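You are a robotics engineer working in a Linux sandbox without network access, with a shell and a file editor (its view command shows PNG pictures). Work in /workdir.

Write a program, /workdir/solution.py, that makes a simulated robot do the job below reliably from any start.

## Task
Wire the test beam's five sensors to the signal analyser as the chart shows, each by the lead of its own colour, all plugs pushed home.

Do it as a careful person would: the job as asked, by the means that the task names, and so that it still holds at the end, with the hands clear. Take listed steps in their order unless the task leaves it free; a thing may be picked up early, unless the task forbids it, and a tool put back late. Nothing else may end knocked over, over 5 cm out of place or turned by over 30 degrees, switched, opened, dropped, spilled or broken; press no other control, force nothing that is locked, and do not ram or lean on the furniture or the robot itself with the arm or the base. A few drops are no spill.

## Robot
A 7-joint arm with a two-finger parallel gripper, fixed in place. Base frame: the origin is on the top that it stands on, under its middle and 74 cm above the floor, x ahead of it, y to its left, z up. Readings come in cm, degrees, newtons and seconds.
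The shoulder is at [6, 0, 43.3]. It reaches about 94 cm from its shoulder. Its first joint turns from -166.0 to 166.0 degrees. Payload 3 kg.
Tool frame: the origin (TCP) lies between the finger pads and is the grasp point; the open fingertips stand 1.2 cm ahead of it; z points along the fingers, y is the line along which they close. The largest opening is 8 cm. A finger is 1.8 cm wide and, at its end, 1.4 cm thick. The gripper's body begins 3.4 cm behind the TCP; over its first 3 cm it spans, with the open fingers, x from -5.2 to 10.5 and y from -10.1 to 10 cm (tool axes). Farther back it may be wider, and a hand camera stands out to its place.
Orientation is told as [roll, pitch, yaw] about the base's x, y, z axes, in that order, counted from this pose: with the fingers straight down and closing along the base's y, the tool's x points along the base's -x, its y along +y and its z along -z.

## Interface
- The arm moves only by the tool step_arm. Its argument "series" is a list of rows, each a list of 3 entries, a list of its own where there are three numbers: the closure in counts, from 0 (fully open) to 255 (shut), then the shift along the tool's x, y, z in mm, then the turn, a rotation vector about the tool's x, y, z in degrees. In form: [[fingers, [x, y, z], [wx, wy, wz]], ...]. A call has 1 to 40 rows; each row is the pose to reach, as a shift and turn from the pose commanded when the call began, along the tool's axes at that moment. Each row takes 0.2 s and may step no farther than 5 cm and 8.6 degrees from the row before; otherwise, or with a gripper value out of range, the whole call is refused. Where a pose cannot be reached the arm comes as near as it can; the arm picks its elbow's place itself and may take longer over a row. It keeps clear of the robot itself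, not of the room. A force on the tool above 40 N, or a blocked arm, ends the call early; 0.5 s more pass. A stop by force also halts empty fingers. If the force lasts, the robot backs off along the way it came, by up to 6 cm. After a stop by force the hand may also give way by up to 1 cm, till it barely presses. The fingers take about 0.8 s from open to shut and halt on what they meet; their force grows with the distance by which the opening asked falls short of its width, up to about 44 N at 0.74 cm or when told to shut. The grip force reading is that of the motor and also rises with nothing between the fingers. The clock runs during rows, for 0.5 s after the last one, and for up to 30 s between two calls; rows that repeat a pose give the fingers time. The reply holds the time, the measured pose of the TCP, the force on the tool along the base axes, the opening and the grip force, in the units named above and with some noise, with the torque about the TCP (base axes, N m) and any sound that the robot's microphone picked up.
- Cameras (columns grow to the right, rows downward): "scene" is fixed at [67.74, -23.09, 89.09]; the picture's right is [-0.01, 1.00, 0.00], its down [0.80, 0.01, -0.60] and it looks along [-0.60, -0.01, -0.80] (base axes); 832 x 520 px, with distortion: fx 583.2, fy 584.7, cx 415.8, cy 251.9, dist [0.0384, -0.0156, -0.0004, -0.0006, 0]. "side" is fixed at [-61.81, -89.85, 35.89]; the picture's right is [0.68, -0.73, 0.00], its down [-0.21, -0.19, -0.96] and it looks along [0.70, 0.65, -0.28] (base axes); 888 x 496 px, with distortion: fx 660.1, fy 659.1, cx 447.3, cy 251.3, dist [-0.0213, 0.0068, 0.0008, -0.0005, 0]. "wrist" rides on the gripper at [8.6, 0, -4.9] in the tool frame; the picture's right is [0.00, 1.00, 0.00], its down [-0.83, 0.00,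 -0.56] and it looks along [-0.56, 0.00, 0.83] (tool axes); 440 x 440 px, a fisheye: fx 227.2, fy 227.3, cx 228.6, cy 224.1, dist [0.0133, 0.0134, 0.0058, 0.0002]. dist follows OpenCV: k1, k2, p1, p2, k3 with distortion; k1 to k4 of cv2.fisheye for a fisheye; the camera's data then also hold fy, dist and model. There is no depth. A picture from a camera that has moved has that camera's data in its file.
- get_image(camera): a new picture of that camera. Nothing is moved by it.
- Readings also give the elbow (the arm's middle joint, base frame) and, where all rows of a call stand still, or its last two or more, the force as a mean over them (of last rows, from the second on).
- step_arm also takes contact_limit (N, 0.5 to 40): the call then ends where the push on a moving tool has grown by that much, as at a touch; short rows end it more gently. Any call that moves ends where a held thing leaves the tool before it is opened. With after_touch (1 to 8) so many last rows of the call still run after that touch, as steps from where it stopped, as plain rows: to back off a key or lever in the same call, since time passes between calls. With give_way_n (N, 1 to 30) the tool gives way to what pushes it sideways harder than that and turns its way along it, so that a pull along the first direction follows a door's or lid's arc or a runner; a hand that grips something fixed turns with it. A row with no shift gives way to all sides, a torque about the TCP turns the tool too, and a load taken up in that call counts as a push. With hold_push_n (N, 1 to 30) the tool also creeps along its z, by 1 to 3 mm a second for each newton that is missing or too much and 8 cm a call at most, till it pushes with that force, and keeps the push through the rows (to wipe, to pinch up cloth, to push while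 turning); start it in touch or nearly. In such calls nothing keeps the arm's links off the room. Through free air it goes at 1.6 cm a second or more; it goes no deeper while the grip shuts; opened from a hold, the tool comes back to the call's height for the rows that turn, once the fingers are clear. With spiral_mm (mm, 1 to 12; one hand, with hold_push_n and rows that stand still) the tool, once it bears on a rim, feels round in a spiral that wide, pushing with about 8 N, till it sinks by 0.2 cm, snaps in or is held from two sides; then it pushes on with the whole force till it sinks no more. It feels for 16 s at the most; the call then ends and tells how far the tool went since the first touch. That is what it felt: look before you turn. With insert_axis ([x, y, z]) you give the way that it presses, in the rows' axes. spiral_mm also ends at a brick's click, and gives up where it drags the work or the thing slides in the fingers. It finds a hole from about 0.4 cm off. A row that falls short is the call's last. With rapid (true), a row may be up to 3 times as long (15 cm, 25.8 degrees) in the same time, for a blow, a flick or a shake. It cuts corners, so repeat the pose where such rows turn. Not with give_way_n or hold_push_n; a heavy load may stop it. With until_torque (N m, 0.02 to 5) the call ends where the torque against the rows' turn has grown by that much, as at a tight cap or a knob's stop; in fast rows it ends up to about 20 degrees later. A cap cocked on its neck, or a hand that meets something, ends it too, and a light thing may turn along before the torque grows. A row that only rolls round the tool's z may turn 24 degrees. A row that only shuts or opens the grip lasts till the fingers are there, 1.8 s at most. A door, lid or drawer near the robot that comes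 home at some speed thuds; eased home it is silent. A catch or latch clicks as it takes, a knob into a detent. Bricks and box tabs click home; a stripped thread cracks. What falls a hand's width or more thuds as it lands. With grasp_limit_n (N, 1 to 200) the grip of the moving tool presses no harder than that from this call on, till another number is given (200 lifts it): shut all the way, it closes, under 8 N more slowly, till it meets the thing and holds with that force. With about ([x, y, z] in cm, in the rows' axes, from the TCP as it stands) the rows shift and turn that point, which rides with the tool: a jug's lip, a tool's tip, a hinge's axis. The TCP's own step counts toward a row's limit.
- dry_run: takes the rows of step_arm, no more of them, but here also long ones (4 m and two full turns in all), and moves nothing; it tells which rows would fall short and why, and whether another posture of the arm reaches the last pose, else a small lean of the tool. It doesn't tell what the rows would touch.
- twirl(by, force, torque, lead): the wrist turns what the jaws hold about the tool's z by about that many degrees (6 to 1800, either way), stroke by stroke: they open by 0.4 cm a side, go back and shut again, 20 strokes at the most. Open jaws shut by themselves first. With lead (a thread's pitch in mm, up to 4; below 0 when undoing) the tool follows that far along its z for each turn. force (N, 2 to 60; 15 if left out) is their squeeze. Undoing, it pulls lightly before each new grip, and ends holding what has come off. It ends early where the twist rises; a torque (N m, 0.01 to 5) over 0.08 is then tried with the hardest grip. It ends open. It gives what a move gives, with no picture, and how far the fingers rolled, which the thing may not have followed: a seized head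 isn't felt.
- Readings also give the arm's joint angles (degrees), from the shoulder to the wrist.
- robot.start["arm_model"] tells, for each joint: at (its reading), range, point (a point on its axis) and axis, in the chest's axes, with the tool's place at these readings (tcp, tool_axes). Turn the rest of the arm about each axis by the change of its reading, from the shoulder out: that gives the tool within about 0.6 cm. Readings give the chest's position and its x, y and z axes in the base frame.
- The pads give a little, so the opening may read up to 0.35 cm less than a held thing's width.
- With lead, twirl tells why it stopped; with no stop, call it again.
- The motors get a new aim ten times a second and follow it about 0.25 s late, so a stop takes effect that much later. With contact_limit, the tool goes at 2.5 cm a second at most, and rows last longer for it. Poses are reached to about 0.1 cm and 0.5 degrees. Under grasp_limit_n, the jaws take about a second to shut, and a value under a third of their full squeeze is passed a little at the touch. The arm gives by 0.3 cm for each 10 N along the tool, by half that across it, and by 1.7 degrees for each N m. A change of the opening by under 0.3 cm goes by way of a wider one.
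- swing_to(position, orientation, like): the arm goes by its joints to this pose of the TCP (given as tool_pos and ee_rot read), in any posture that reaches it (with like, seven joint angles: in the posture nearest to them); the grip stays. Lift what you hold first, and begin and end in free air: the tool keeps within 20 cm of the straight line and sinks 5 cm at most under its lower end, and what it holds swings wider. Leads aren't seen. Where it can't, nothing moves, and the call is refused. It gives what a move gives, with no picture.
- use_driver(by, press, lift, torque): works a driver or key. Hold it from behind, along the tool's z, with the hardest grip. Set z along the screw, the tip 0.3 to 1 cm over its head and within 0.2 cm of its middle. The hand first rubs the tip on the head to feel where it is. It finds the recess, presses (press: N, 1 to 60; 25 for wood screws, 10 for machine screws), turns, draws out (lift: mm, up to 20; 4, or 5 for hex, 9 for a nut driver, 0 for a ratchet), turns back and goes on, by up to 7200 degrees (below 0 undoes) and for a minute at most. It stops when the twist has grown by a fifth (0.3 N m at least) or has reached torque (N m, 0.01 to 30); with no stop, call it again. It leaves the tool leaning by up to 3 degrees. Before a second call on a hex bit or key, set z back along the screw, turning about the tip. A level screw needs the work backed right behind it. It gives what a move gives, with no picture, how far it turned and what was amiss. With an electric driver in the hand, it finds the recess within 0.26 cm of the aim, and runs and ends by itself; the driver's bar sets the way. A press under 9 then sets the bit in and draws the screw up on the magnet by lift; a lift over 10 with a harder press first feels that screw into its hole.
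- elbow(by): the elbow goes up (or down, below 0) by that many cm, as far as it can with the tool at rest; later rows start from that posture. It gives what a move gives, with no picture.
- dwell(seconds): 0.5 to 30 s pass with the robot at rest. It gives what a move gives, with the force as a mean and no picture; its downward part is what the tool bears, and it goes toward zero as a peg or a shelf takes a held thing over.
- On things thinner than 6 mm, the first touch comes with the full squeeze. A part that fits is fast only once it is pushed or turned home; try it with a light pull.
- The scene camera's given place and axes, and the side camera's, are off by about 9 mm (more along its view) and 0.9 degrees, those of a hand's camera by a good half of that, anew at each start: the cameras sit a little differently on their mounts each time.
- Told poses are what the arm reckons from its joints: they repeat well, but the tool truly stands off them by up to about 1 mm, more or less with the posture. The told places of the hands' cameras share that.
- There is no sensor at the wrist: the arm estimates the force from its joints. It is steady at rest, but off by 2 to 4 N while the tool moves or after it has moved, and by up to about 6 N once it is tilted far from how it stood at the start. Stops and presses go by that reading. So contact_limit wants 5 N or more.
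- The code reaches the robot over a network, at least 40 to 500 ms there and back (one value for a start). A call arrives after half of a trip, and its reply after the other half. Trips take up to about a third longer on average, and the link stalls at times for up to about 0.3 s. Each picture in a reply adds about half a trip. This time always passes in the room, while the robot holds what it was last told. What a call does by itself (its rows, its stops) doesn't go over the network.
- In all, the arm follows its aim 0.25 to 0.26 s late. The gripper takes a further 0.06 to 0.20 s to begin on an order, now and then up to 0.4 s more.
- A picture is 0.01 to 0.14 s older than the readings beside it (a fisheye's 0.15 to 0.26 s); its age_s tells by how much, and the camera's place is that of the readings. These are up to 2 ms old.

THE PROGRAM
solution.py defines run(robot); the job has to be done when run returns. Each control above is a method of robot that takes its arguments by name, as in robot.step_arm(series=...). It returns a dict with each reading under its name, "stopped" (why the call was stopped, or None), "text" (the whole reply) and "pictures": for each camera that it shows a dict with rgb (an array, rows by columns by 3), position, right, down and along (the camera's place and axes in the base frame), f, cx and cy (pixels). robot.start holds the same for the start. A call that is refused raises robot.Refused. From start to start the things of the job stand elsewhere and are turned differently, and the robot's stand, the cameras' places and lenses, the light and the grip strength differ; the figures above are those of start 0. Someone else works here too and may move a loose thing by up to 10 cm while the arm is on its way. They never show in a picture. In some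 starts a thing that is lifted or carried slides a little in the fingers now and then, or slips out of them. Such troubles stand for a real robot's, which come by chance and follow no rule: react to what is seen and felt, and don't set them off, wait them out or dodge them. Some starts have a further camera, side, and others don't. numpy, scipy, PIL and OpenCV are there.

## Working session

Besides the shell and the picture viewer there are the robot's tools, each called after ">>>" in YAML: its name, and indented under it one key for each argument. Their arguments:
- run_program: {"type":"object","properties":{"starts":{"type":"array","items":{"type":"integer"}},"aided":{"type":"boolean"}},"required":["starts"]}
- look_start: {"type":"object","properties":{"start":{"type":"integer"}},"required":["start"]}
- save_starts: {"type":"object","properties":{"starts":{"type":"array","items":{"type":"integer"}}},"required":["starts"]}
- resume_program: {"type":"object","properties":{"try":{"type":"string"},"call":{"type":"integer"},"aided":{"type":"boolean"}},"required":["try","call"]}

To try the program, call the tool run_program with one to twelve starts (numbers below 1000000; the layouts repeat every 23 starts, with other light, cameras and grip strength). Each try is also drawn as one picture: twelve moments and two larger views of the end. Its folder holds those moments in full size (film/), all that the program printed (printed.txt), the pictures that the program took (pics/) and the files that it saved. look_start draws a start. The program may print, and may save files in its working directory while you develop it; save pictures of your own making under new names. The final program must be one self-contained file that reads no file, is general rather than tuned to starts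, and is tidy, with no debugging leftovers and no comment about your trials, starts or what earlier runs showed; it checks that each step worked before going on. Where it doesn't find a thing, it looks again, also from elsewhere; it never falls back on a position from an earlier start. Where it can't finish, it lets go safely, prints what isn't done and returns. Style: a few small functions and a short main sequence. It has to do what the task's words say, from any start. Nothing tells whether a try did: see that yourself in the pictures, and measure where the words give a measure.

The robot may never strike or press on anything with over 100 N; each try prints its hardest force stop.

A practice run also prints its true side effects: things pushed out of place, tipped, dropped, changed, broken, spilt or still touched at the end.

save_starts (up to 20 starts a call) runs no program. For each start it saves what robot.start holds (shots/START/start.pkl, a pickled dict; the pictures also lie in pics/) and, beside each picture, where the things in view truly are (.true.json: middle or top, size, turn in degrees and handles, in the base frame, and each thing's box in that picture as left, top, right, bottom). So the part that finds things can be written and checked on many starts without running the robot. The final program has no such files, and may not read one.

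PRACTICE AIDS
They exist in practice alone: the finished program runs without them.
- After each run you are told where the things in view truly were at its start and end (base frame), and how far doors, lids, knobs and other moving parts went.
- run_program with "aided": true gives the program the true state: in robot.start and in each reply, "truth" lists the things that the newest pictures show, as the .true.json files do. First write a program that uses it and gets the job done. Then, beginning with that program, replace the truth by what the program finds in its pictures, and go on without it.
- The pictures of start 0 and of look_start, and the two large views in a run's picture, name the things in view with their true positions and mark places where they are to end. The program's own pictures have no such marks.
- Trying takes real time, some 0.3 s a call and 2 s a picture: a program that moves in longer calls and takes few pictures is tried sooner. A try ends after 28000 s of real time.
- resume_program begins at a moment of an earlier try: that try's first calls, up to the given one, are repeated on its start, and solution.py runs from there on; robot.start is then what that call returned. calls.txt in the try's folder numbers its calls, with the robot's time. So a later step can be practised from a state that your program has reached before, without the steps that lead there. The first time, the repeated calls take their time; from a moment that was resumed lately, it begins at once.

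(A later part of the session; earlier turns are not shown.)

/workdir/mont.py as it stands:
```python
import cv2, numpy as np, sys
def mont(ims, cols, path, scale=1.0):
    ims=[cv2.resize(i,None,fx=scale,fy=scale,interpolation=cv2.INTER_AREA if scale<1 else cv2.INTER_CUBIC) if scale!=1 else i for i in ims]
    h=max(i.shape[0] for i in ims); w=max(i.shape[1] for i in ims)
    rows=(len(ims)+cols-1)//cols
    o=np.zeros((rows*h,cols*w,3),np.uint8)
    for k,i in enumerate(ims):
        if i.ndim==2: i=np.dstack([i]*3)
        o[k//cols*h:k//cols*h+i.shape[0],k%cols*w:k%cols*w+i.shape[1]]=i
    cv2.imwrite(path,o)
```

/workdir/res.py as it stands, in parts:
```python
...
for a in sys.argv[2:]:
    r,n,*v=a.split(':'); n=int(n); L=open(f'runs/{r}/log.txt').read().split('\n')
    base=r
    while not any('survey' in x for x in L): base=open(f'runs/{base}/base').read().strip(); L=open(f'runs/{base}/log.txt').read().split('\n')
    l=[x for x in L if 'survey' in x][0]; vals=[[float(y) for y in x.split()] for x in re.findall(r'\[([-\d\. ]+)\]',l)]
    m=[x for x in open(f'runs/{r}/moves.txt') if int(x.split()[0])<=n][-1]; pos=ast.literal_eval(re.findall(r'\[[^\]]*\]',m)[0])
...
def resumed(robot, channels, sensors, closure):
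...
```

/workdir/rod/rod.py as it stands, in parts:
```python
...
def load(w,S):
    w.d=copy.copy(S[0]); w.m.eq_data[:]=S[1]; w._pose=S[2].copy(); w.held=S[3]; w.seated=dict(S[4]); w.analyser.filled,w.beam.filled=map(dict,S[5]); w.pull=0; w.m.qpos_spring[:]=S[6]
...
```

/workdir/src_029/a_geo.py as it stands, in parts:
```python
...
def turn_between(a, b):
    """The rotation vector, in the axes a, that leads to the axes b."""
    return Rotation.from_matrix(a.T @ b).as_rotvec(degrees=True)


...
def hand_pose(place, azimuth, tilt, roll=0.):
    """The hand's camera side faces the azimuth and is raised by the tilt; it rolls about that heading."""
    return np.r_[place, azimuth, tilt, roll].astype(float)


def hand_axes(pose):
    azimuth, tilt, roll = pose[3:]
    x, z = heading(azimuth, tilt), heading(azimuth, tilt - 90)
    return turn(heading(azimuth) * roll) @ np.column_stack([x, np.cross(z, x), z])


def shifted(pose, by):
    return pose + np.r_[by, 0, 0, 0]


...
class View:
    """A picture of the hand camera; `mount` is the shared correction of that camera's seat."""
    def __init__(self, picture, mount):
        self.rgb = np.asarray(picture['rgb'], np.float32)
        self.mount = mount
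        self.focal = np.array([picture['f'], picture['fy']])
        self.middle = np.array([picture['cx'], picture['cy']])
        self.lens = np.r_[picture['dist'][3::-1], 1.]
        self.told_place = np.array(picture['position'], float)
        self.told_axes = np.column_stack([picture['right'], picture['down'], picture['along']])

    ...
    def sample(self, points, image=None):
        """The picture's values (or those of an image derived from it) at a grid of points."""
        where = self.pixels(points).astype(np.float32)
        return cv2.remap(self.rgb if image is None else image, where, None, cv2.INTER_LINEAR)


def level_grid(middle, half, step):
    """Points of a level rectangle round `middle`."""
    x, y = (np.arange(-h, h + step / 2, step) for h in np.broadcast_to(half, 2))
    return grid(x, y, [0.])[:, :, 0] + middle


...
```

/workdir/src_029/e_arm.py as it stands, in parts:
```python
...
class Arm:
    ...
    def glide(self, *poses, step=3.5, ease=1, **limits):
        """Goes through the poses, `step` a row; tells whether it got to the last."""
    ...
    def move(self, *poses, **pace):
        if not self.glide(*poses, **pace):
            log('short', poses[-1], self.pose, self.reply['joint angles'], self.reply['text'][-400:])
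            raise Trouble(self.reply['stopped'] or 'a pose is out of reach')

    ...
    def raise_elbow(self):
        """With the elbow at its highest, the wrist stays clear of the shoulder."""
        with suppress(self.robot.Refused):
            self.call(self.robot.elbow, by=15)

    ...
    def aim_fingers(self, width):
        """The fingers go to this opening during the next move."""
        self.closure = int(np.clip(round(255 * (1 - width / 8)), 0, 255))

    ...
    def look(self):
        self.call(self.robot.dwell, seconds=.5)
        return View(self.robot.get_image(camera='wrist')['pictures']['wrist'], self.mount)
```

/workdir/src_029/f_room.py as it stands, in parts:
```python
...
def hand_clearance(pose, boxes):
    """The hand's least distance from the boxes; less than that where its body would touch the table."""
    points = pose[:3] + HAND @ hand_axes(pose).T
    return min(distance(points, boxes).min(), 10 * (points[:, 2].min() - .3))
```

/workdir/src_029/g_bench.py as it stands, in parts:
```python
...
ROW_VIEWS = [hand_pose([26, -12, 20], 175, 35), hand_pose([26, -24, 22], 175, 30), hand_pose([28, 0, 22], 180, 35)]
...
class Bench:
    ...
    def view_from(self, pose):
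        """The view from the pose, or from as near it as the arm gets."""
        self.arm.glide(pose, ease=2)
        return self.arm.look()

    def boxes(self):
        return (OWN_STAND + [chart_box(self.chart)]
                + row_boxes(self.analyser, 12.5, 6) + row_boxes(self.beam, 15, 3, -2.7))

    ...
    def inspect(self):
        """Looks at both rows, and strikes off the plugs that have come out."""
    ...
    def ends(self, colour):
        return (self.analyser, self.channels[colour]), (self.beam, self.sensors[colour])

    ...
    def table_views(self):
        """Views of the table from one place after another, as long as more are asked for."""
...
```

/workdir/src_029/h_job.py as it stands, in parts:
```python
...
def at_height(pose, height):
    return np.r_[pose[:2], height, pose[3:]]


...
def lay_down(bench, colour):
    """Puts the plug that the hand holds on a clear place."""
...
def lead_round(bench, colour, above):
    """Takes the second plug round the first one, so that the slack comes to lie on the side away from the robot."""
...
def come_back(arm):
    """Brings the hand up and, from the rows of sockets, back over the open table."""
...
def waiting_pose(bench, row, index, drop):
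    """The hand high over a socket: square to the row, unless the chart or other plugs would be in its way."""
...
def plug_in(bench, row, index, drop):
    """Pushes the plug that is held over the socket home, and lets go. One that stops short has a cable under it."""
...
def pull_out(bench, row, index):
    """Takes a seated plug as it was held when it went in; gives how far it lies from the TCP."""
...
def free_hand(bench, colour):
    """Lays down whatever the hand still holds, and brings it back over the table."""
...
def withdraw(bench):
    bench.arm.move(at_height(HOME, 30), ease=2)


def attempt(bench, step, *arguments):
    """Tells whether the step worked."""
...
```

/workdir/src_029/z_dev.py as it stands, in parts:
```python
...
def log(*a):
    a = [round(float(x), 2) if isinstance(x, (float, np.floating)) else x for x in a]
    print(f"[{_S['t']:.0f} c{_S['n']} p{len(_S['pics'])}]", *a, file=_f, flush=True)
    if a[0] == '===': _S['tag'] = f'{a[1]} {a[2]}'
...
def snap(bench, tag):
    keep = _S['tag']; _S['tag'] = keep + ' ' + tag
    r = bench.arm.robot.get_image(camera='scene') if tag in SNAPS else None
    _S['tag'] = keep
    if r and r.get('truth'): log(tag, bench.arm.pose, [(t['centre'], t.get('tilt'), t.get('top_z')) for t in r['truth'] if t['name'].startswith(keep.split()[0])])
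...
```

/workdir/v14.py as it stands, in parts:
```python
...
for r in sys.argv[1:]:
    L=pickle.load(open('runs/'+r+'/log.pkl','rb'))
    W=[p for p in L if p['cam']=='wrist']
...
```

```bash
cd /workdir && cat > v15.py <<'E'
# scene pictures cropped to the rows: v15.py run:a-b
import pickle,sys,cv2,numpy as np,itertools
from mont import mont
def crop(p,lo=(10,-34,0),hi=(32,16,14)):
    P=np.array(list(itertools.product(*zip(lo,hi))),float); A=np.column_stack([p['right'],p['down'],p['along']]); l=(P-p['position'])@A
    uv=l[:,:2]/l[:,2:]*p['f']+[p['cx'],p['cy']]; a=np.maximum(uv.min(0),0).astype(int); b=uv.max(0).astype(int)
    i=p['rgb'][a[1]:b[1],a[0]:b[0],::-1]; k=min(500/i.shape[1],400/i.shape[0]); i=cv2.resize(i,None,fx=k,fy=k,interpolation=cv2.INTER_CUBIC)
    cv2.putText(i,p['tag'],(5,20),0,.6,(0,255,255),2); return i
I=[]
for a in sys.argv[1:]:
    r,ks=a.split(':'); L=pickle.load(open('runs/'+r+'/log.pkl','rb'))
    for k in ks.split(','):
        if '-' in k: lo,hi=map(int,k.split('-')); I+=[crop(p) for p in L[lo:hi+1] if p['cam']=='scene']
        else:
            p=L[int(k)]
            if p['cam']=='scene': I.append(crop(p))
            else: i=cv2.resize(p['rgb'][...,::-1],(400,400)); cv2.putText(i,p['tag'],(5,20),0,.6,(0,255,255),2); I.append(i)
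mont(I,3,'v/b.png')
E
python v15.py 029_start157:21,27,28,29,30,41,53,54,55
```

```text
(no output)
```

View /workdir/v/b.png

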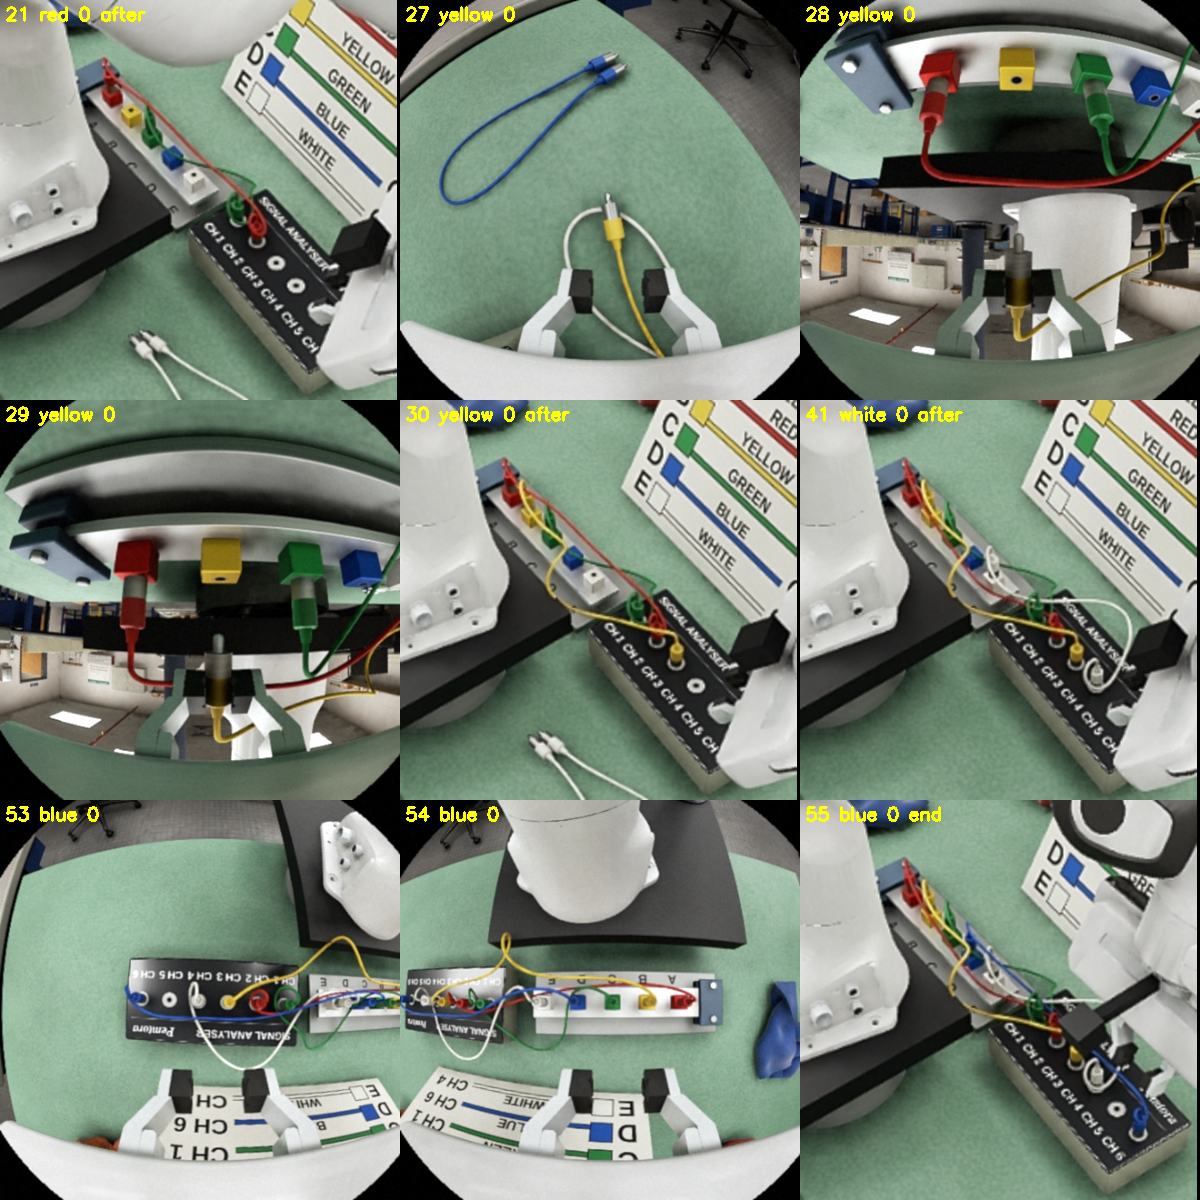

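```bash
cd /workdir && cat > v16.py <<'E'
# rectified plate edge in the last two inspect views
import pickle,sys,cv2,numpy as np,glob,re
from mont import mont
exec(''.join(open(f).read() for f in sorted(glob.glob('src/[a-g]_*.py'))))
I=[]
for r in sys.argv[1:]:
    L=pickle.load(open(r+'/log.pkl','rb'))
    l=[x for x in open(r+'/log.txt') if 'survey' in x]
    if not l: continue
    mount=np.array([float(y) for y in re.findall(r'\[([-\d\. ]+)\]',l[0])[0].split()])
    W=[p for p in L if p['cam']=='wrist']
    out=[]
    for p in W[-2:]:
        v=View(p,mount); pts=level_grid(np.array([16,-8,10.]),(6,18),.1)
        i=np.clip(v.sample(pts)*1.3,0,255).astype(np.uint8)[...,::-1].copy()
        cv2.circle(i,(int((-13.7+26)*10),50),2,(255,0,255),-1); cv2.circle(i,(355,50),2,(255,0,255),-1)
        out.append(i)
    i=np.vstack(out); cv2.putText(i,r[5:],(5,14),0,.45,(0,255,255),1); I.append(i)
mont(I,4,'v/b.png')
E
python v16.py runs/029_start* runs/027_start* | head
```

```text
Traceback (most recent call last):
  File "/workdir/v16.py", line 10, in <module>
    mount=np.array([float(y) for y in re.findall(r'\[([-\d\. ]+)\]',l[0])[0].split()])
                                      ~~~~~~~~~~~~~~~~~~~~~~~~~~~~~~~~~~~^^^
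IndexError: list index out of range
```

View /workdir/v/b.png

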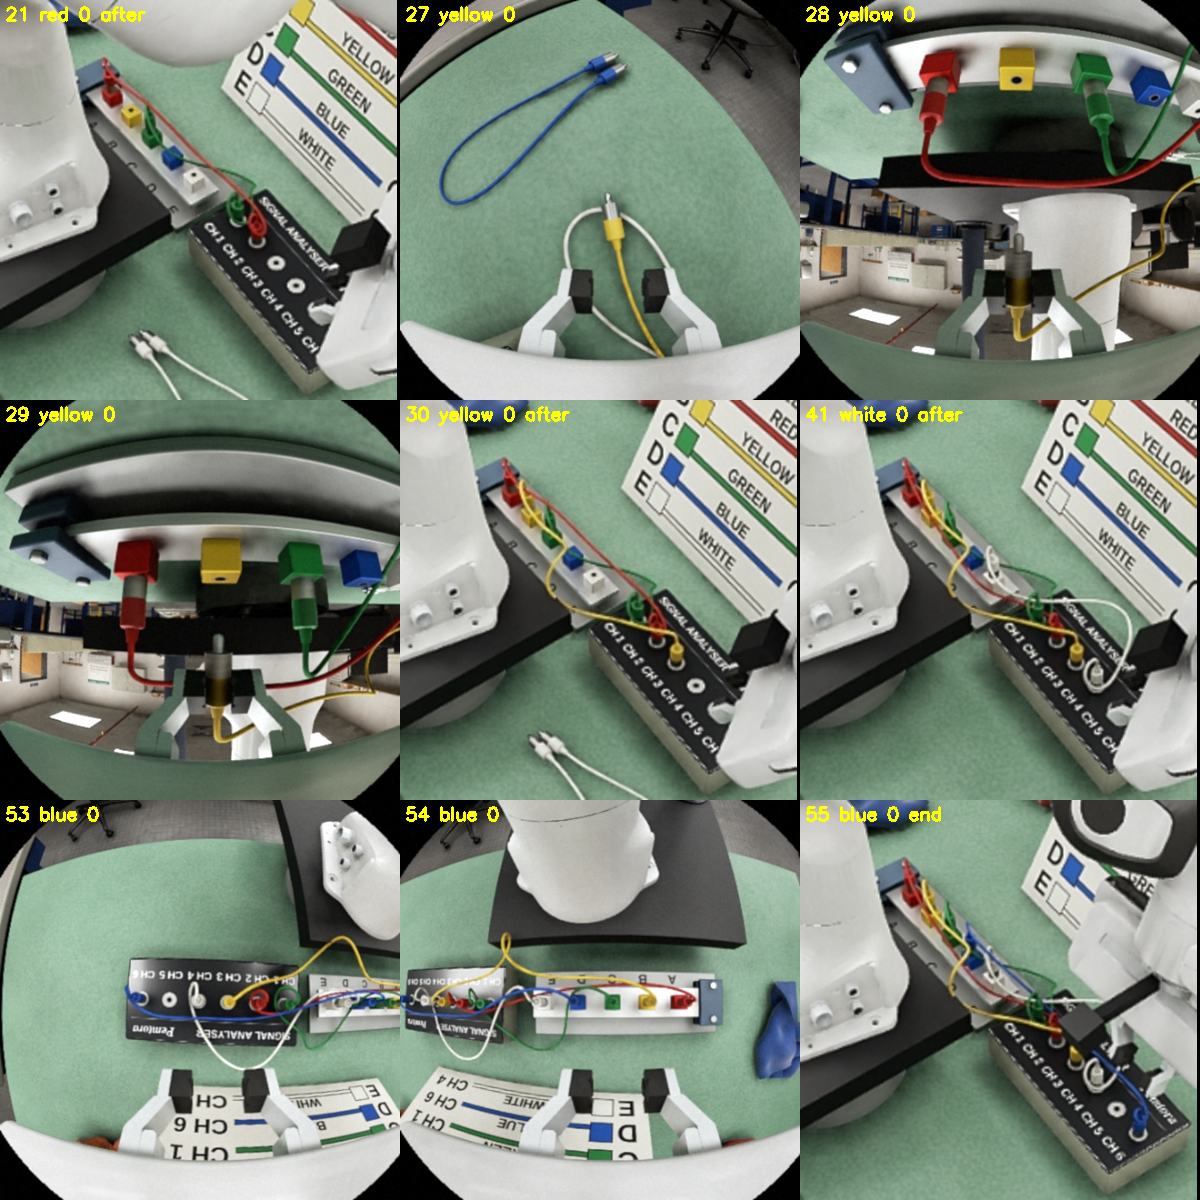

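```bash
cd /workdir && sed -i "s/if 'survey' in x\]/if '] survey' in x]/" v16.py && python v16.py runs/029_start* runs/027_start* | head
```

```text
(no output)
```

View /workdir/v/b.png

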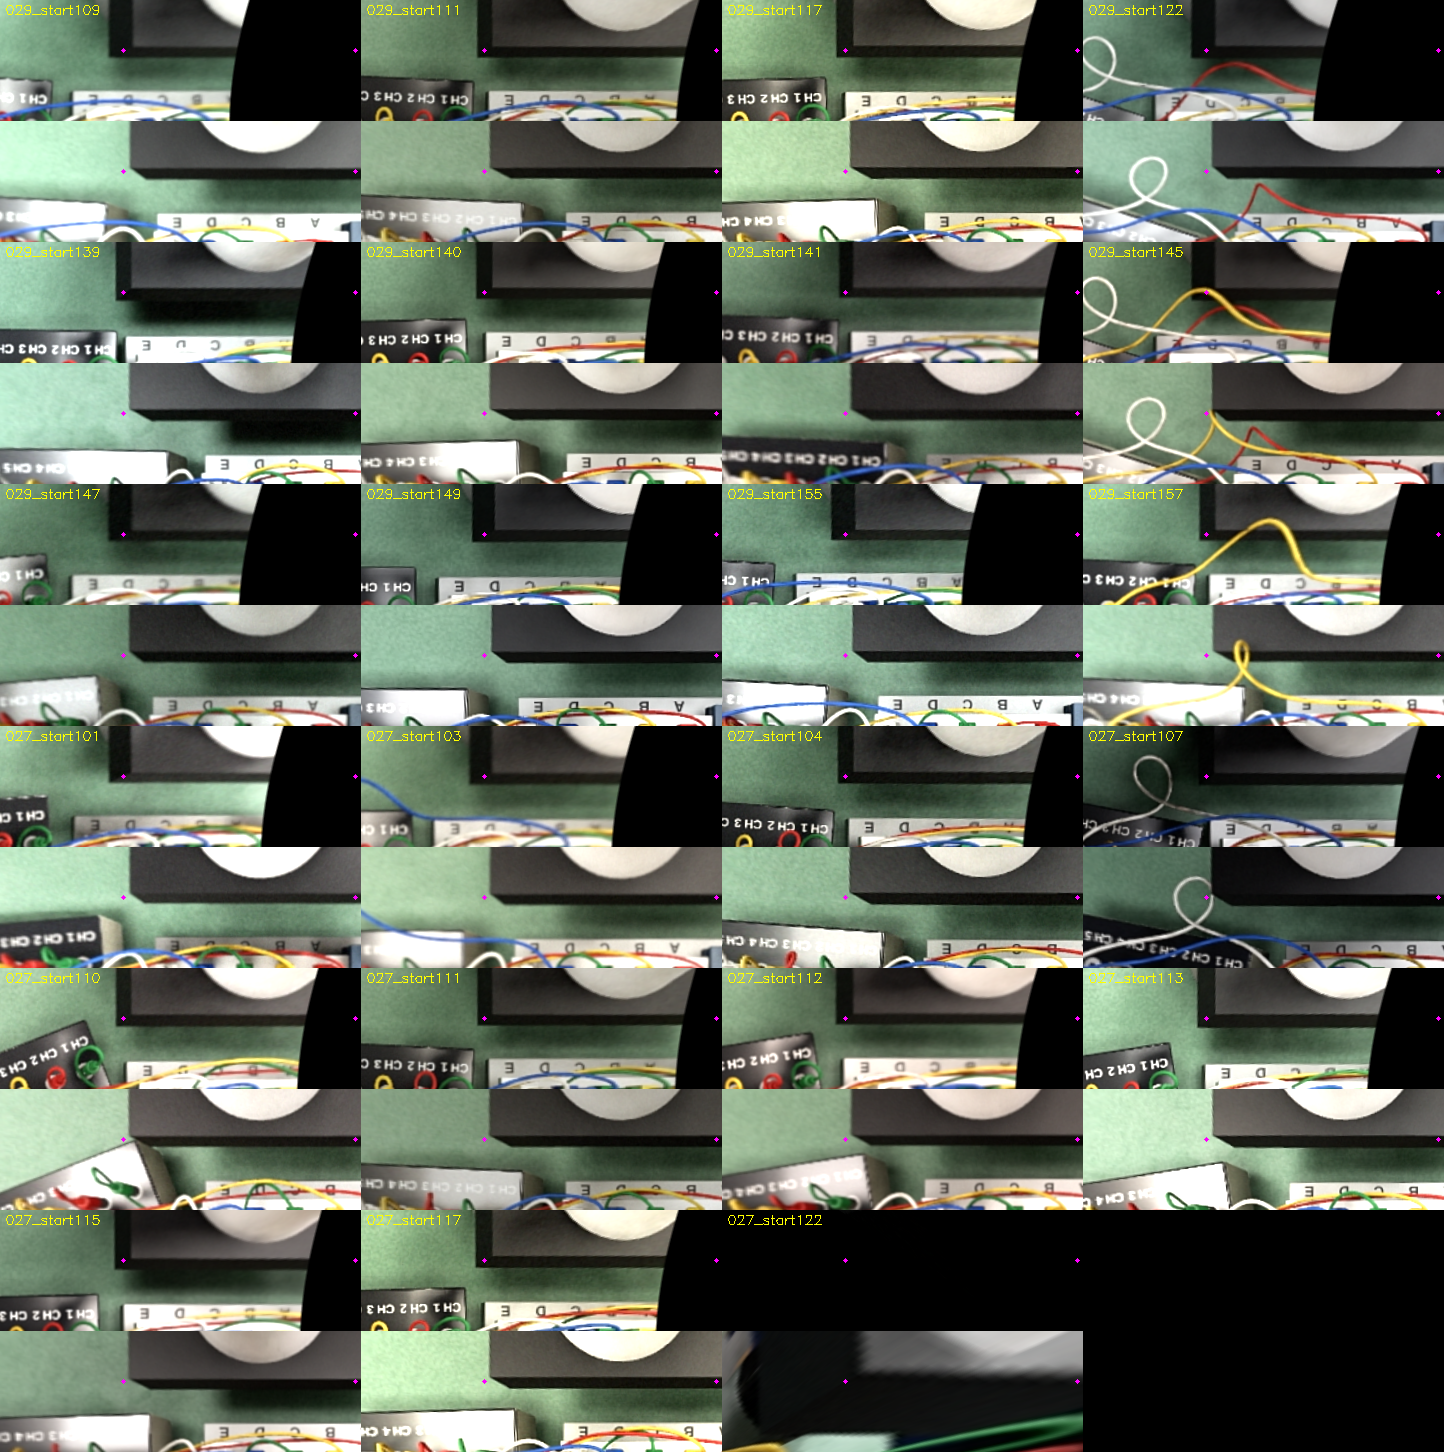

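```bash
cd /workdir && cat > exp/e41.py <<'E'

def stand_view(b):
    view = b.view_from(ROW_VIEWS[0])
    points = level_grid([14.5, -2, 10], (.9, 10.6), .1)
    bright = view.sample(points).max(2)
    lead = bright > 1.6 * np.median(bright) + 12
    log('stand', np.median(bright), bright.max(), lead.sum(), points[lead].mean(0) if lead.any() else None)
    return points[lead].mean(0) if lead.sum() > 8 else None

def run(robot):
    b, v = resumed(robot, [0, 1, 2, 3, 5], range(5), 173)
    arm = b.arm
    at = stand_view(b)
    arm.aim_fingers(0)
    arm.move(hand_pose([18, -18, 24], 110, 40), ease=3)
    arm.raise_elbow()
    for az, tilt, roll in product((70, 90, 110, 130, 180), (25, 35, 45), (0, 15, -15)):
        out = []
        for place in ([12, -8, 11.4], [19, -8, 11.4], [12, 0, 11.4]):
            p = hand_pose(place, az, tilt, roll)
            rows = [[arm.closure, (10 * (p[:3] - arm.place) @ arm.axes).tolist(), turn_between(arm.axes, hand_axes(p)).tolist()]]
            if roll == 0 or az == 90:
                r = robot.r.dry_run(series=rows)
                out.append((round(hand_clearance(p, b.boxes()), 1), r['text'][:110].replace('\n', ' ')))
        if out: log(az, tilt, roll, out)
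    y = at[1]
    start = hand_pose([12, y - .8, 11.9], 90, 40)
    try:
        arm.move(at_height(start, 19), ease=3)
        arm.glide(start, step=.3, contact_limit=7)
        log('down', arm.pose, arm.reply['stopped']); arm.look(); snap(b, 'after')
        arm.glide(shifted(arm.pose, [7, 0, 0]), step=.4, contact_limit=9)
        log('swept', arm.pose, arm.reply['stopped']); arm.look(); snap(b, 'after')
        arm.move(at_height(arm.pose, 22))
    except Trouble as t: log('TROUBLE', t)
    stand_view(b)
    withdraw(b); snap(b, 'end')
E
python res.py exp/e41.py 029_start157:317
```

```text
{(27.39, 3.41, 24.06): ([[-0.39, 0.01, -0.33, 0.15, -0.43, -0.08], [22.18, -25.14, 5.25, -92.79], [22.44, 3.46, 5.68, -89.98], [37.28, -11.94, -2.75]], [])}
```

>>> resume_program:
  try: "029_start157"
  call: 317
  aided: true

```text
start 157: the program ran to its end; ended at 771 s after 74 calls; force stops 0; side effects: hk yellow lead is still touched; picture: runs/030_start157/film.png
truly, at the start (base frame, cm): red lead middle [-7.1, -31.8, 0.3]; red plug middle [-8.8, -18.9, 0.7], turned 180.0 degrees; red plug middle [-4.8, -18.9, 0.7], turned 0.0 degrees; yellow lead middle [9.3, -61.0, 0.3]; yellow plug middle [-3.6, -62.9, 0.7], turned -90.0 degrees; yellow plug middle [-3.6, -58.9, 0.7], turned 90.0 degrees; green lead middle [0.0, -31.9, 0.3]; green plug middle [-2.0, -18.9, 0.7], turned 180.0 degrees; green plug middle [2.0, -18.9, 0.7], turned 0.0 degrees; blue lead middle [10.0, -53.5, 0.3]; blue plug middle [-2.9, -55.4, 0.7], turned -91.0 degrees; blue plug middle [-2.9, -51.4, 0.7], turned 89.0 degrees; white lead middle [7.2, -33.8, 0.3]; white plug middle [4.9, -20.9, 0.7], turned -180.0 degrees; white plug middle [8.9, -20.8, 0.7], turned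 1.0 degrees
truly, at the end (base frame, cm): red lead middle [21.7, -5.3, 7.2]; red plug middle [22.5, -19.2, 6.5], turned 165.0 degrees; red plug middle [22.5, 13.0, 6.9], turned 132.0 degrees; yellow lead middle [19.1, -7.8, 10.4]; yellow plug middle [22.4, -23.2, 6.5], turned 162.0 degrees; yellow plug middle [22.5, 8.2, 7.0], turned 165.0 degrees; green lead middle [24.5, -7.8, 5.9]; green plug middle [22.7, -15.2, 6.5], turned 169.0 degrees; green plug middle [22.5, 3.4, 6.9], turned 152.0 degrees; blue lead middle [23.0, -19.9, 8.4]; blue plug middle [21.8, -35.2, 6.5], turned 171.0 degrees; blue plug middle [22.5, -1.4, 6.9], turned 139.0 degrees; white lead middle [25.0, -19.1, 7.0]; white plug middle [22.5, -6.2, 6.9], turned -107.0 degrees; white plug middle [22.2, -27.2, 6.5], turned 157.0 degrees; signal analyser middle [22.3, -25.2, 2.6], turned -93.0 degrees
truly, parts that move: desk lamp switch slides from 0 (shut) to 2 (open) mm: -0 at the start, -0 to -0 on the way, -0 at the end
```

```bash
cd /workdir; cut -c1-330 runs/030_start157/log.txt | sed 's/np.float64//g' | head -40; tail -12 runs/030_start157/moves.txt | cut -c1-220
```

```text
[751 c3 p1] stand 48.97 232.71 400 [14.28 -2.45 10.  ]
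[756 c5 p1] 70 25 0 [(-4.8, 'would fall short: row 1 (row 1: joint 4 at its end (1 is at the shoulder); short by 7.4 cm and 18.0 degrees; n'), (-3.7, 'would fall short: row 1 (row 1: joint 4 at its end (1 is at the shoulder); short by 4.3 cm and 11.0 degrees; n'), (-8.9, 'would fall short: row 1 (row 1: joint 4 at its end (1 is 
[756 c5 p1] 70 35 0 [(-4.2, 'would fall short: row 1 (row 1: joint 4 at its end (1 is at the shoulder); short by 3.5 cm and 8.0 degrees; no'), (-3.7, "would fall short: row 1 (row 1: the arm would meet the robot's body; short by 2.8 cm and 7.0 degrees; no clear"), (-8.9, 'would fall short: row 1 (row 1: joint 4 at its end (1 is 
[756 c5 p1] 70 45 0 [(-3.6, "would fall short: row 1 (row 1: the arm would meet the robot's body; short by 3.2 cm and 7.0 degrees; no clear"), (-3.6, "would fall short: row 1 (row 1: the arm would meet the robot's body; short by 2.4 cm and 6.0 degrees; no clear"), (-8.2, "would fall short: row 1 (row 1: the arm would meet the ro
[756 c5 p1] 90 25 0 [(-2.2, 'would fall short: row 1 (row 1: joint 4 at its end (1 is at the shoulder); short by 6.2 cm and 9.0 degrees; no'), (-1.4, 'would fall short: row 1 (row 1: joint 4 at its end (1 is at the shoulder); short by 1.8 cm and 3.0 degrees; no'), (-7.8, 'would fall short: row 1 (row 1: joint 4 at its end (1 is 
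[756 c5 p1] 90 25 15 [(-1.7, 'would fall short: row 1 (row 1: joint 4 at its end (1 is at the shoulder); short by 3.9 cm and 6.0 degrees; no'), (-1.4, 'every row is in reach'), (-8.5, 'would fall short: row 1 (row 1: joint 4 at its end (1 is at the shoulder); short by 11.3 cm and 14.0 degrees; ')]
[756 c5 p1] 90 25 -15 [(-4.9, 'would fall short: row 1 (row 1: joint 4 at its end (1 is at the shoulder); short by 7.2 cm and 13.0 degrees; n'), (-1.4, 'would fall short: row 1 (row 1: joint 4 at its end (1 is at the shoulder); short by 4.7 cm and 9.0 degrees; no'), (-7.6, 'would fall short: row 1 (row 1: joint 4 at its end (1 i
[756 c5 p1] 90 35 0 [(-2.2, "would fall short: row 1 (row 1: the arm would meet the robot's body; short by 3.0 cm and 4.0 degrees; no clear"), (-0.7, 'every row is in reach'), (-7.4, 'would fall short: row 1 (row 1: joint 4 at its end (1 is at the shoulder); short by 10.9 cm and 10.0 degrees; ')]
[756 c5 p1] 90 35 15 [(-1.5, "would fall short: row 1 (row 1: the arm would meet the robot's body; short by 1.5 cm and 2.0 degrees; no clear"), (-0.7, 'every row is in reach'), (-7.8, "would fall short: row 1 (row 1: the arm would meet the robot's body; short by 9.9 cm and 11.0 degrees; no clea")]
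[756 c5 p1] 90 35 -15 [(-5.1, "would fall short: row 1 (row 1: the arm would meet the robot's body; short by 4.0 cm and 6.0 degrees; no clear"), (-0.7, 'every row is in reach'), (-6.1, 'would fall short: row 1 (row 1: joint 4 at its end (1 is at the shoulder); short by 12.0 cm and 13.0 degrees; ')]
[756 c5 p1] 90 45 0 [(-2.2, "would fall short: row 1 (row 1: the arm would meet the robot's body; short by 1.6 cm and 2.0 degrees; no clear"), (-0.0, 'every row is in reach'), (-6.4, "would fall short: row 1 (row 1: the arm would meet the robot's body; short by 9.9 cm and 9.0 degrees; no clear")]
[756 c5 p1] 90 45 15 [(-1.3, "would fall short: row 1 (row 1: the arm would meet the robot's body; short by 1.1 cm and 2.0 degrees; no clear"), (-0.0, 'every row is in reach'), (-7.7, "would fall short: row 1 (row 1: the arm would meet the robot's body; short by 10.0 cm and 11.0 degrees; no cle")]
[756 c5 p1] 90 45 -15 [(-4.4, "would fall short: row 1 (row 1: the arm would meet the robot's body; short by 2.8 cm and 4.0 degrees; no clear"), (-0.3, 'every row is in reach'), (-5.8, "would fall short: row 1 (row 1: the arm would meet the robot's body; short by 9.9 cm and 11.0 degrees; no clea")]
[756 c5 p1] 110 25 0 [(-4.5, 'would fall short: row 1 (row 1: joint 4 at its end (1 is at the shoulder); short by 5.8 cm and 5.0 degrees; no'), (1.0, 'every row is in reach'), (-6.3, 'would fall short: row 1 (row 1: joint 4 at its end (1 is at the shoulder); short by 12.2 cm and 8.0 degrees; n')]
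[756 c5 p1] 110 35 0 [(-3.9, "would fall short: row 1 (row 1: the arm would meet the robot's body; short by 3.1 cm and 1.0 degrees; no clear"), (1.6, 'every row is in reach'), (-5.3, 'would fall short: row 1 (row 1: joint 4 at its end (1 is at the shoulder); short by 9.9 cm and 2.0 degrees; no')]
[756 c5 p1] 110 45 0 [(-3.3, "would fall short: row 1 (row 1: the arm would meet the robot's body; short by 1.6 cm and 0.0 degrees; no clear"), (1.6, 'every row is in reach'), (-5.2, "would fall short: row 1 (row 1: the arm would meet the robot's body; short by 9.8 cm and 2.0 degrees; no clear")]
[756 c5 p1] 130 25 0 [(-5.5, 'would fall short: row 1 (row 1: joint 4 at its end (1 is at the shoulder); short by 5.1 cm and 7.0 degrees; no'), (0.6, "would fall short: row 1 (row 1: the arm would meet the robot's body; short by 1.0 cm and 2.0 degrees; no clear"), (-5.1, 'would fall short: row 1 (row 1: joint 4 at its end (1 is 
[756 c5 p1] 130 35 0 [(-4.1, "would fall short: row 1 (row 1: the arm would meet the robot's body; short by 3.1 cm and 4.0 degrees; no clear"), (1.6, 'every row is in reach'), (-5.2, "would fall short: row 1 (row 1: the arm would meet the robot's body; short by 10.0 cm and 9.0 degrees; no clea")]
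[756 c5 p1] 130 45 0 [(-2.8, "would fall short: row 1 (row 1: the arm would meet the robot's body; short by 1.5 cm and 2.0 degrees; no clear"), (1.4, 'every row is in reach'), (-4.3, "would fall short: row 1 (row 1: the arm would meet the robot's body; short by 9.6 cm and 8.0 degrees; no clear")]
[756 c5 p1] 180 25 0 [(-2.2, 'would fall short: row 1 (row 1: joint 4 at its end (1 is at the shoulder); short by 6.2 cm and 26.0 degrees; n'), (-0.9, 'every row is in reach'), (-7.8, 'would fall short: row 1 (row 1: joint 2, 4 at its end (1 is at the shoulder); short by 11.6 cm and 36.0 degree')]
[756 c5 p1] 180 35 0 [(-2.2, "would fall short: row 1 (row 1: the arm would meet the robot's body; short by 3.4 cm and 14.0 degrees; no clea"), (0.9, 'every row is in reach'), (-6.1, "would fall short: row 1 (row 1: the arm would meet the robot's body; short by 10.0 cm and 30.0 degrees; no cle")]
[756 c5 p1] 180 45 0 [(-2.2, "would fall short: row 1 (row 1: the arm would meet the robot's body; short by 2.9 cm and 12.0 degrees; no clea"), (2.3, 'every row is in reach'), (-4.4, "would fall short: row 1 (row 1: the arm would meet the robot's body; short by 9.6 cm and 29.0 degrees; no clea")]
[763 c6 p1] short [12.   -3.25 19.   90.   40.    0.  ] [13.87 -7.97 20.6  96.44 40.1  -0.08] [-120.2, -98.6, 99.7, 173.7, 75.3, 130.6, -41.3] p_force: 23.0
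joint angles: [-120.2, -98.6, 99.7, 173.7, 75.3, 130.6, -41.3]
elbow: [28.6, 22.69, 37.21]
out of reach, approached as far as the arm can: row 5 (row 5: joint 2, 4 at its end (1 is at the shoulder); short by 2.0 cm and 2.0 degrees)
joints allow a turn about the tool's z of: [20.0, -10.0]
chest position: [0.0, 0.0, 43.29]
chest axes: [[1.0, 0.0, 0.0], [0.0, 1.0, 0.0], [0.0, 0.0, 1.0]]
[763 c6 p1] TROUBLE a pose is out of reach
[767 c9 p2] stand 34.08 250.08 642 [14.19  0.36 10.  ]
[771 c11 p3] end [ 14.11 -41.08  30.04 180.1   20.    -0.  ] [([25.0, -19.1, 7.0], None, 10.9), ([22.5, -6.2, 6.9], 0, None), ([22.2, -27.2, 6.5], 0, None)]
[771 c11 p3] real 1829.45
1 step_arm  749.9 [26.08, -11.89, 19.97] [0.4, 35.0, -4.6] [1.4, -1.4, -0.8] 2.57 [-102, -25, 88, 163, 19, 55, -34]  
2 dwell {'seconds': 0.5} 750.9 [26.08, -11.88, 19.97] [0.3, 35.0, -4.6] [1.6, -1.6, -0.7] 2.57 [-102, -25, 88, 163, 19, 55, -34]  
4 step_arm  754.2 [18.04, -18.06, 24.01] [0.1, 39.8, -70.0] [2.6, -1.4, -1.7] 0.0 [-127, -25, 71, 161, 27, 73, -14]  
5 elbow {'by': 15} 755.7 [18.02, -18.06, 24.06] [0.1, 39.8, -70.0] [0.6, -2.8, 0.1] 0.0 [-100, -12, 41, 162, 14, 68, -2]  
6 step_arm  762.9 [13.87, -7.97, 20.6] [0.1, 40.1, -83.5] [0.1, -2.3, 0.4] 0.0 [-120, -99, 100, 174, 75, 131, -41]  
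7 step_arm  766.3 [25.98, -12.0, 19.99] [0.1, 35.2, -5.3] [0.2, -1.3, -0.9] 0.0 [-99, -83, 98, 157, 62, 93, -68]  
8 dwell {'seconds': 0.5} 767.4 [25.97, -12.0, 19.99] [0.1, 35.2, -5.4] [0.4, -1.6, -0.7] 0.0 [-99, -83, 98, 157, 62, 93, -68]  
10 step_arm  770.6 [14.11, -41.08, 30.04] [0.0, 20.0, 0.1] [2.3, -0.5, -0.5] 0.0 [-158, -74, 85, 143, 58, 71, -116]  
```

```bash
cd /workdir && python v15.py 029_start145:24,31,32,43 029_start122:17-45; grep -E "close|spot|===" runs/029_start157/log.txt | sed -n 6,16p | cut -c1-110;  grep -E "close|spot|===" runs/029_start145/log.txt | sed -n 6,19p | cut -c1-110
```

```text
[149 c66 p14] === red 0
[163 c73 p16] close [ -8.83 -18.67  90.  ] 0.92 (0, 45, 0)
[172 c77 p16] spot [  2.97 -47.   235.  ]
[212 c90 p18] === red 0
[234 c101 p20] close [  2.2 -51.1 250.5] 0.91 (-10, 45, 0)
[273 c117 p22] === yellow 0
[286 c123 p24] close [ -3.8  -62.75 180.  ] 0.93 (0, 45, 0)
[294 c127 p24] spot [  2.99 -46.13 230.  ]
[332 c140 p26] === yellow 0
[344 c146 p28] close [  5.3  -41.22 248.25] 0.9 (0, 45, 0)
[395 c168 p31] === white 0
[150 c65 p14] === red 0
[164 c72 p16] close [ -8.8  -23.77  90.  ] 0.91 (0, 45, 0)
[174 c76 p16] spot [  2.89 -51.15 230.  ]
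[214 c89 p18] === red 0
[228 c96 p20] close [ 10.17 -48.37 248.25] 0.91 (0, 0, 0)
[251 c107 p21] === red 1
[270 c117 p23] close [  0.8  -52.65 228.  ] 0.83 (0, 45, 0)
[309 c133 p25] === yellow 0
[323 c140 p27] close [ -3.8  -67.82 177.75] 0.93 (0, 45, 0)
[332 c144 p27] spot [  0.87 -51.54 225.  ]
[370 c157 p29] === yellow 0
[391 c167 p31] close [  1.05 -50.7  237.75] 0.92 (0, 45, 0)
[430 c183 p33] === white 0
[444 c189 p35] close [  4.67 -23.52  90.75] 0.83 (0, 45, 0)
```

View /workdir/v/b.png

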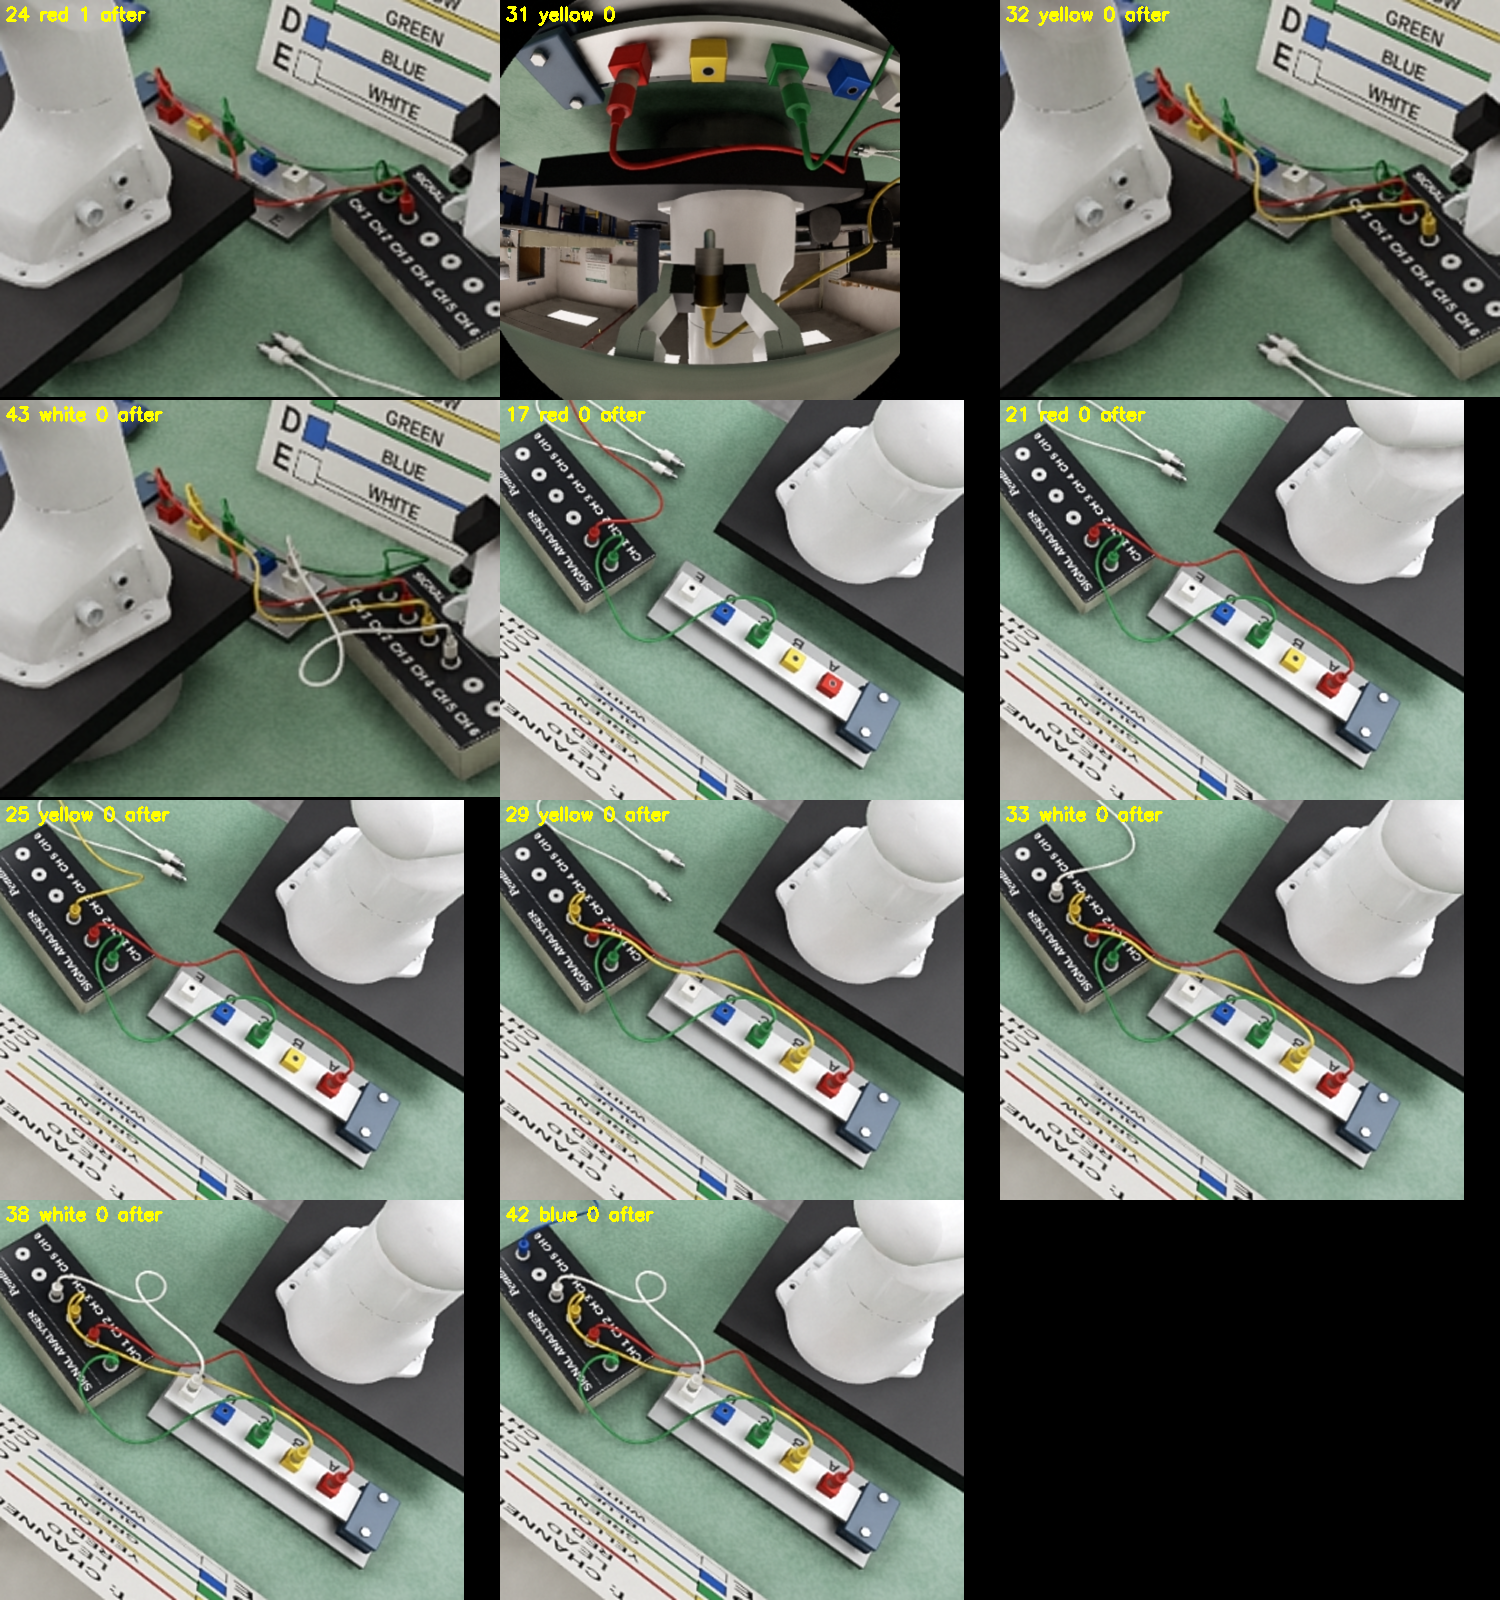

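```bash
cd /workdir && sed -n '/^16[0-9] /p' runs/029_start157/moves.txt | cut -c1-150; cat > exp/e42.py <<'E'

def run(robot):
    b, v = resumed(robot, [0, 1, 2], [0, 1, 2], 173)
    arm = b.arm
    b.table_tint = None
    next(b.table_views())
    b.inspect()
    colour = 'yellow'
    sensor = b.ends(colour)[1]
    for k in v:
        drop = pull_out(b, *sensor)
        snap(b, 'after')
        if k == 'A':
            lead_round(b, colour, waiting_pose(b, *sensor, drop))
            plug_in(b, *sensor, drop)
        else:
            lay_down(b, colour); come_back(arm); snap(b, 'after')
            attempt(b, plug_next_end, colour, 0)
        free_hand(b, colour)
        snap(b, 'after')
        b.inspect()
    withdraw(b); snap(b, 'end')
E
python res.py exp/e42.py 029_start157:167:A:B
```

```text
160 dwell {'seconds': 0.5} 378.4 [23.39, 8.32, 11.68] [-0.4, -44.9, -179.6] [0.8, -3.5, -0.6] 1.27 [-44, 31, 47, 160, -22, 48, -150]  
162 step_arm  380.1 [23.15, 8.22, 11.86] [0.1, -45.2, 180.0] [1.2, -1.5, -0.1] 1.27 [-44, 30, 47, 160, -22, 48, -150]  
163 step_arm {'contact_limit': 9} 382.1 [23.0, 8.23, 9.99] [0.2, -45.2, 180.0] [-0.6, -1.7, 1.9] 1.27 [-41, 34, 42, 159, -26, 46, -148]  
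164 step_arm {'contact_limit': 17} 386.5 [23.08, 8.19, 7.79] [0.0, -45.2, -179.8] [0.0, -2.6, 1.1] 1.27 [-37, 38, 37, 156, -29, 44, -146] stopped in r
165 step_arm  387.8 [23.09, 8.2, 7.78] [-0.1, -44.8, -179.8] [-0.1, -3.2, 0.8] 2.57 [-37, 38, 37, 157, -30, 43, -146]  
166 step_arm  389.2 [25.86, 8.22, 12.29] [-0.1, -44.8, -179.8] [2.4, -0.6, -1.6] 2.57 [-44, 31, 48, 156, -21, 51, -151]  
167 step_arm  394.7 [14.02, -40.96, 26.0] [-0.1, -44.9, 121.1] [0.2, -1.0, 0.2] 2.57 [-101, 22, 28, 120, -18, 87, -183]  
169 step_arm  399.7 [14.01, -41.04, 22.03] [0.1, 20.1, -0.2] [0.5, -0.7, -0.2] 2.57 [-95, 6, 20, 147, -36, 38, -44]  
{(14.02, -40.96, 26.0): ([[-0.39, 0.01, -0.33, 0.15, -0.43, -0.08], [22.18, -25.14, 5.25, -92.79], [22.44, 3.46, 5.68, -89.98], [37.28, -11.94, -2.75]], ['A', 'B'])}
```

>>> resume_program:
  try: "029_start157"
  call: 167
  aided: true

```text
start 157: the program ran to its end; ended at 600 s after 85 calls; force stops 0; side effects: hk yellow lead is still touched; picture: runs/031_start157/film.png
truly, at the start (base frame, cm): red lead middle [-7.1, -31.8, 0.3]; red plug middle [-8.8, -18.9, 0.7], turned 180.0 degrees; red plug middle [-4.8, -18.9, 0.7], turned 0.0 degrees; yellow lead middle [9.3, -61.0, 0.3]; yellow plug middle [-3.6, -62.9, 0.7], turned -90.0 degrees; yellow plug middle [-3.6, -58.9, 0.7], turned 90.0 degrees; green lead middle [0.0, -31.9, 0.3]; green plug middle [-2.0, -18.9, 0.7], turned 180.0 degrees; green plug middle [2.0, -18.9, 0.7], turned 0.0 degrees; blue lead middle [10.0, -53.5, 0.3]; blue plug middle [-2.9, -55.4, 0.7], turned -91.0 degrees; blue plug middle [-2.9, -51.4, 0.7], turned 89.0 degrees; white lead middle [7.2, -33.8, 0.3]; white plug middle [4.9, -20.9, 0.7], turned -180.0 degrees;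 white plug middle [8.9, -20.8, 0.7], turned 1.0 degrees
truly, at the end (base frame, cm): red lead middle [22.9, -5.4, 8.9]; red plug middle [22.5, -19.2, 6.5], turned 164.0 degrees; red plug middle [22.5, 13.0, 6.9], turned 131.0 degrees; yellow lead middle [19.3, -7.8, 10.8]; yellow plug middle [22.4, -23.2, 6.5], turned 164.0 degrees; yellow plug middle [22.5, 8.2, 6.9], turned -165.0 degrees; green lead middle [24.6, -7.8, 5.9]; green plug middle [22.7, -15.2, 6.5], turned 168.0 degrees; green plug middle [22.5, 3.4, 6.9], turned 151.0 degrees; blue lead middle [9.8, -54.0, 0.3]; blue plug middle [-3.0, -56.7, 0.7], turned 94.0 degrees; blue plug middle [-2.8, -54.4, 0.7], turned 101.0 degrees; white lead middle [6.5, -33.1, 0.3]; white plug middle [4.2, -20.6, 0.7], turned 179.0 degrees; white plug middle [5.9, -20.1, 0.7], turned 19.0 degrees; signal analyser middle [22.3, -25.2, 2.6], turned -93.0 degrees
truly, parts that move: desk lamp switch slides from 0 (shut) to 2 (open) mm: -0 at the start, -0 to -0 on the way, -0 at the end
```

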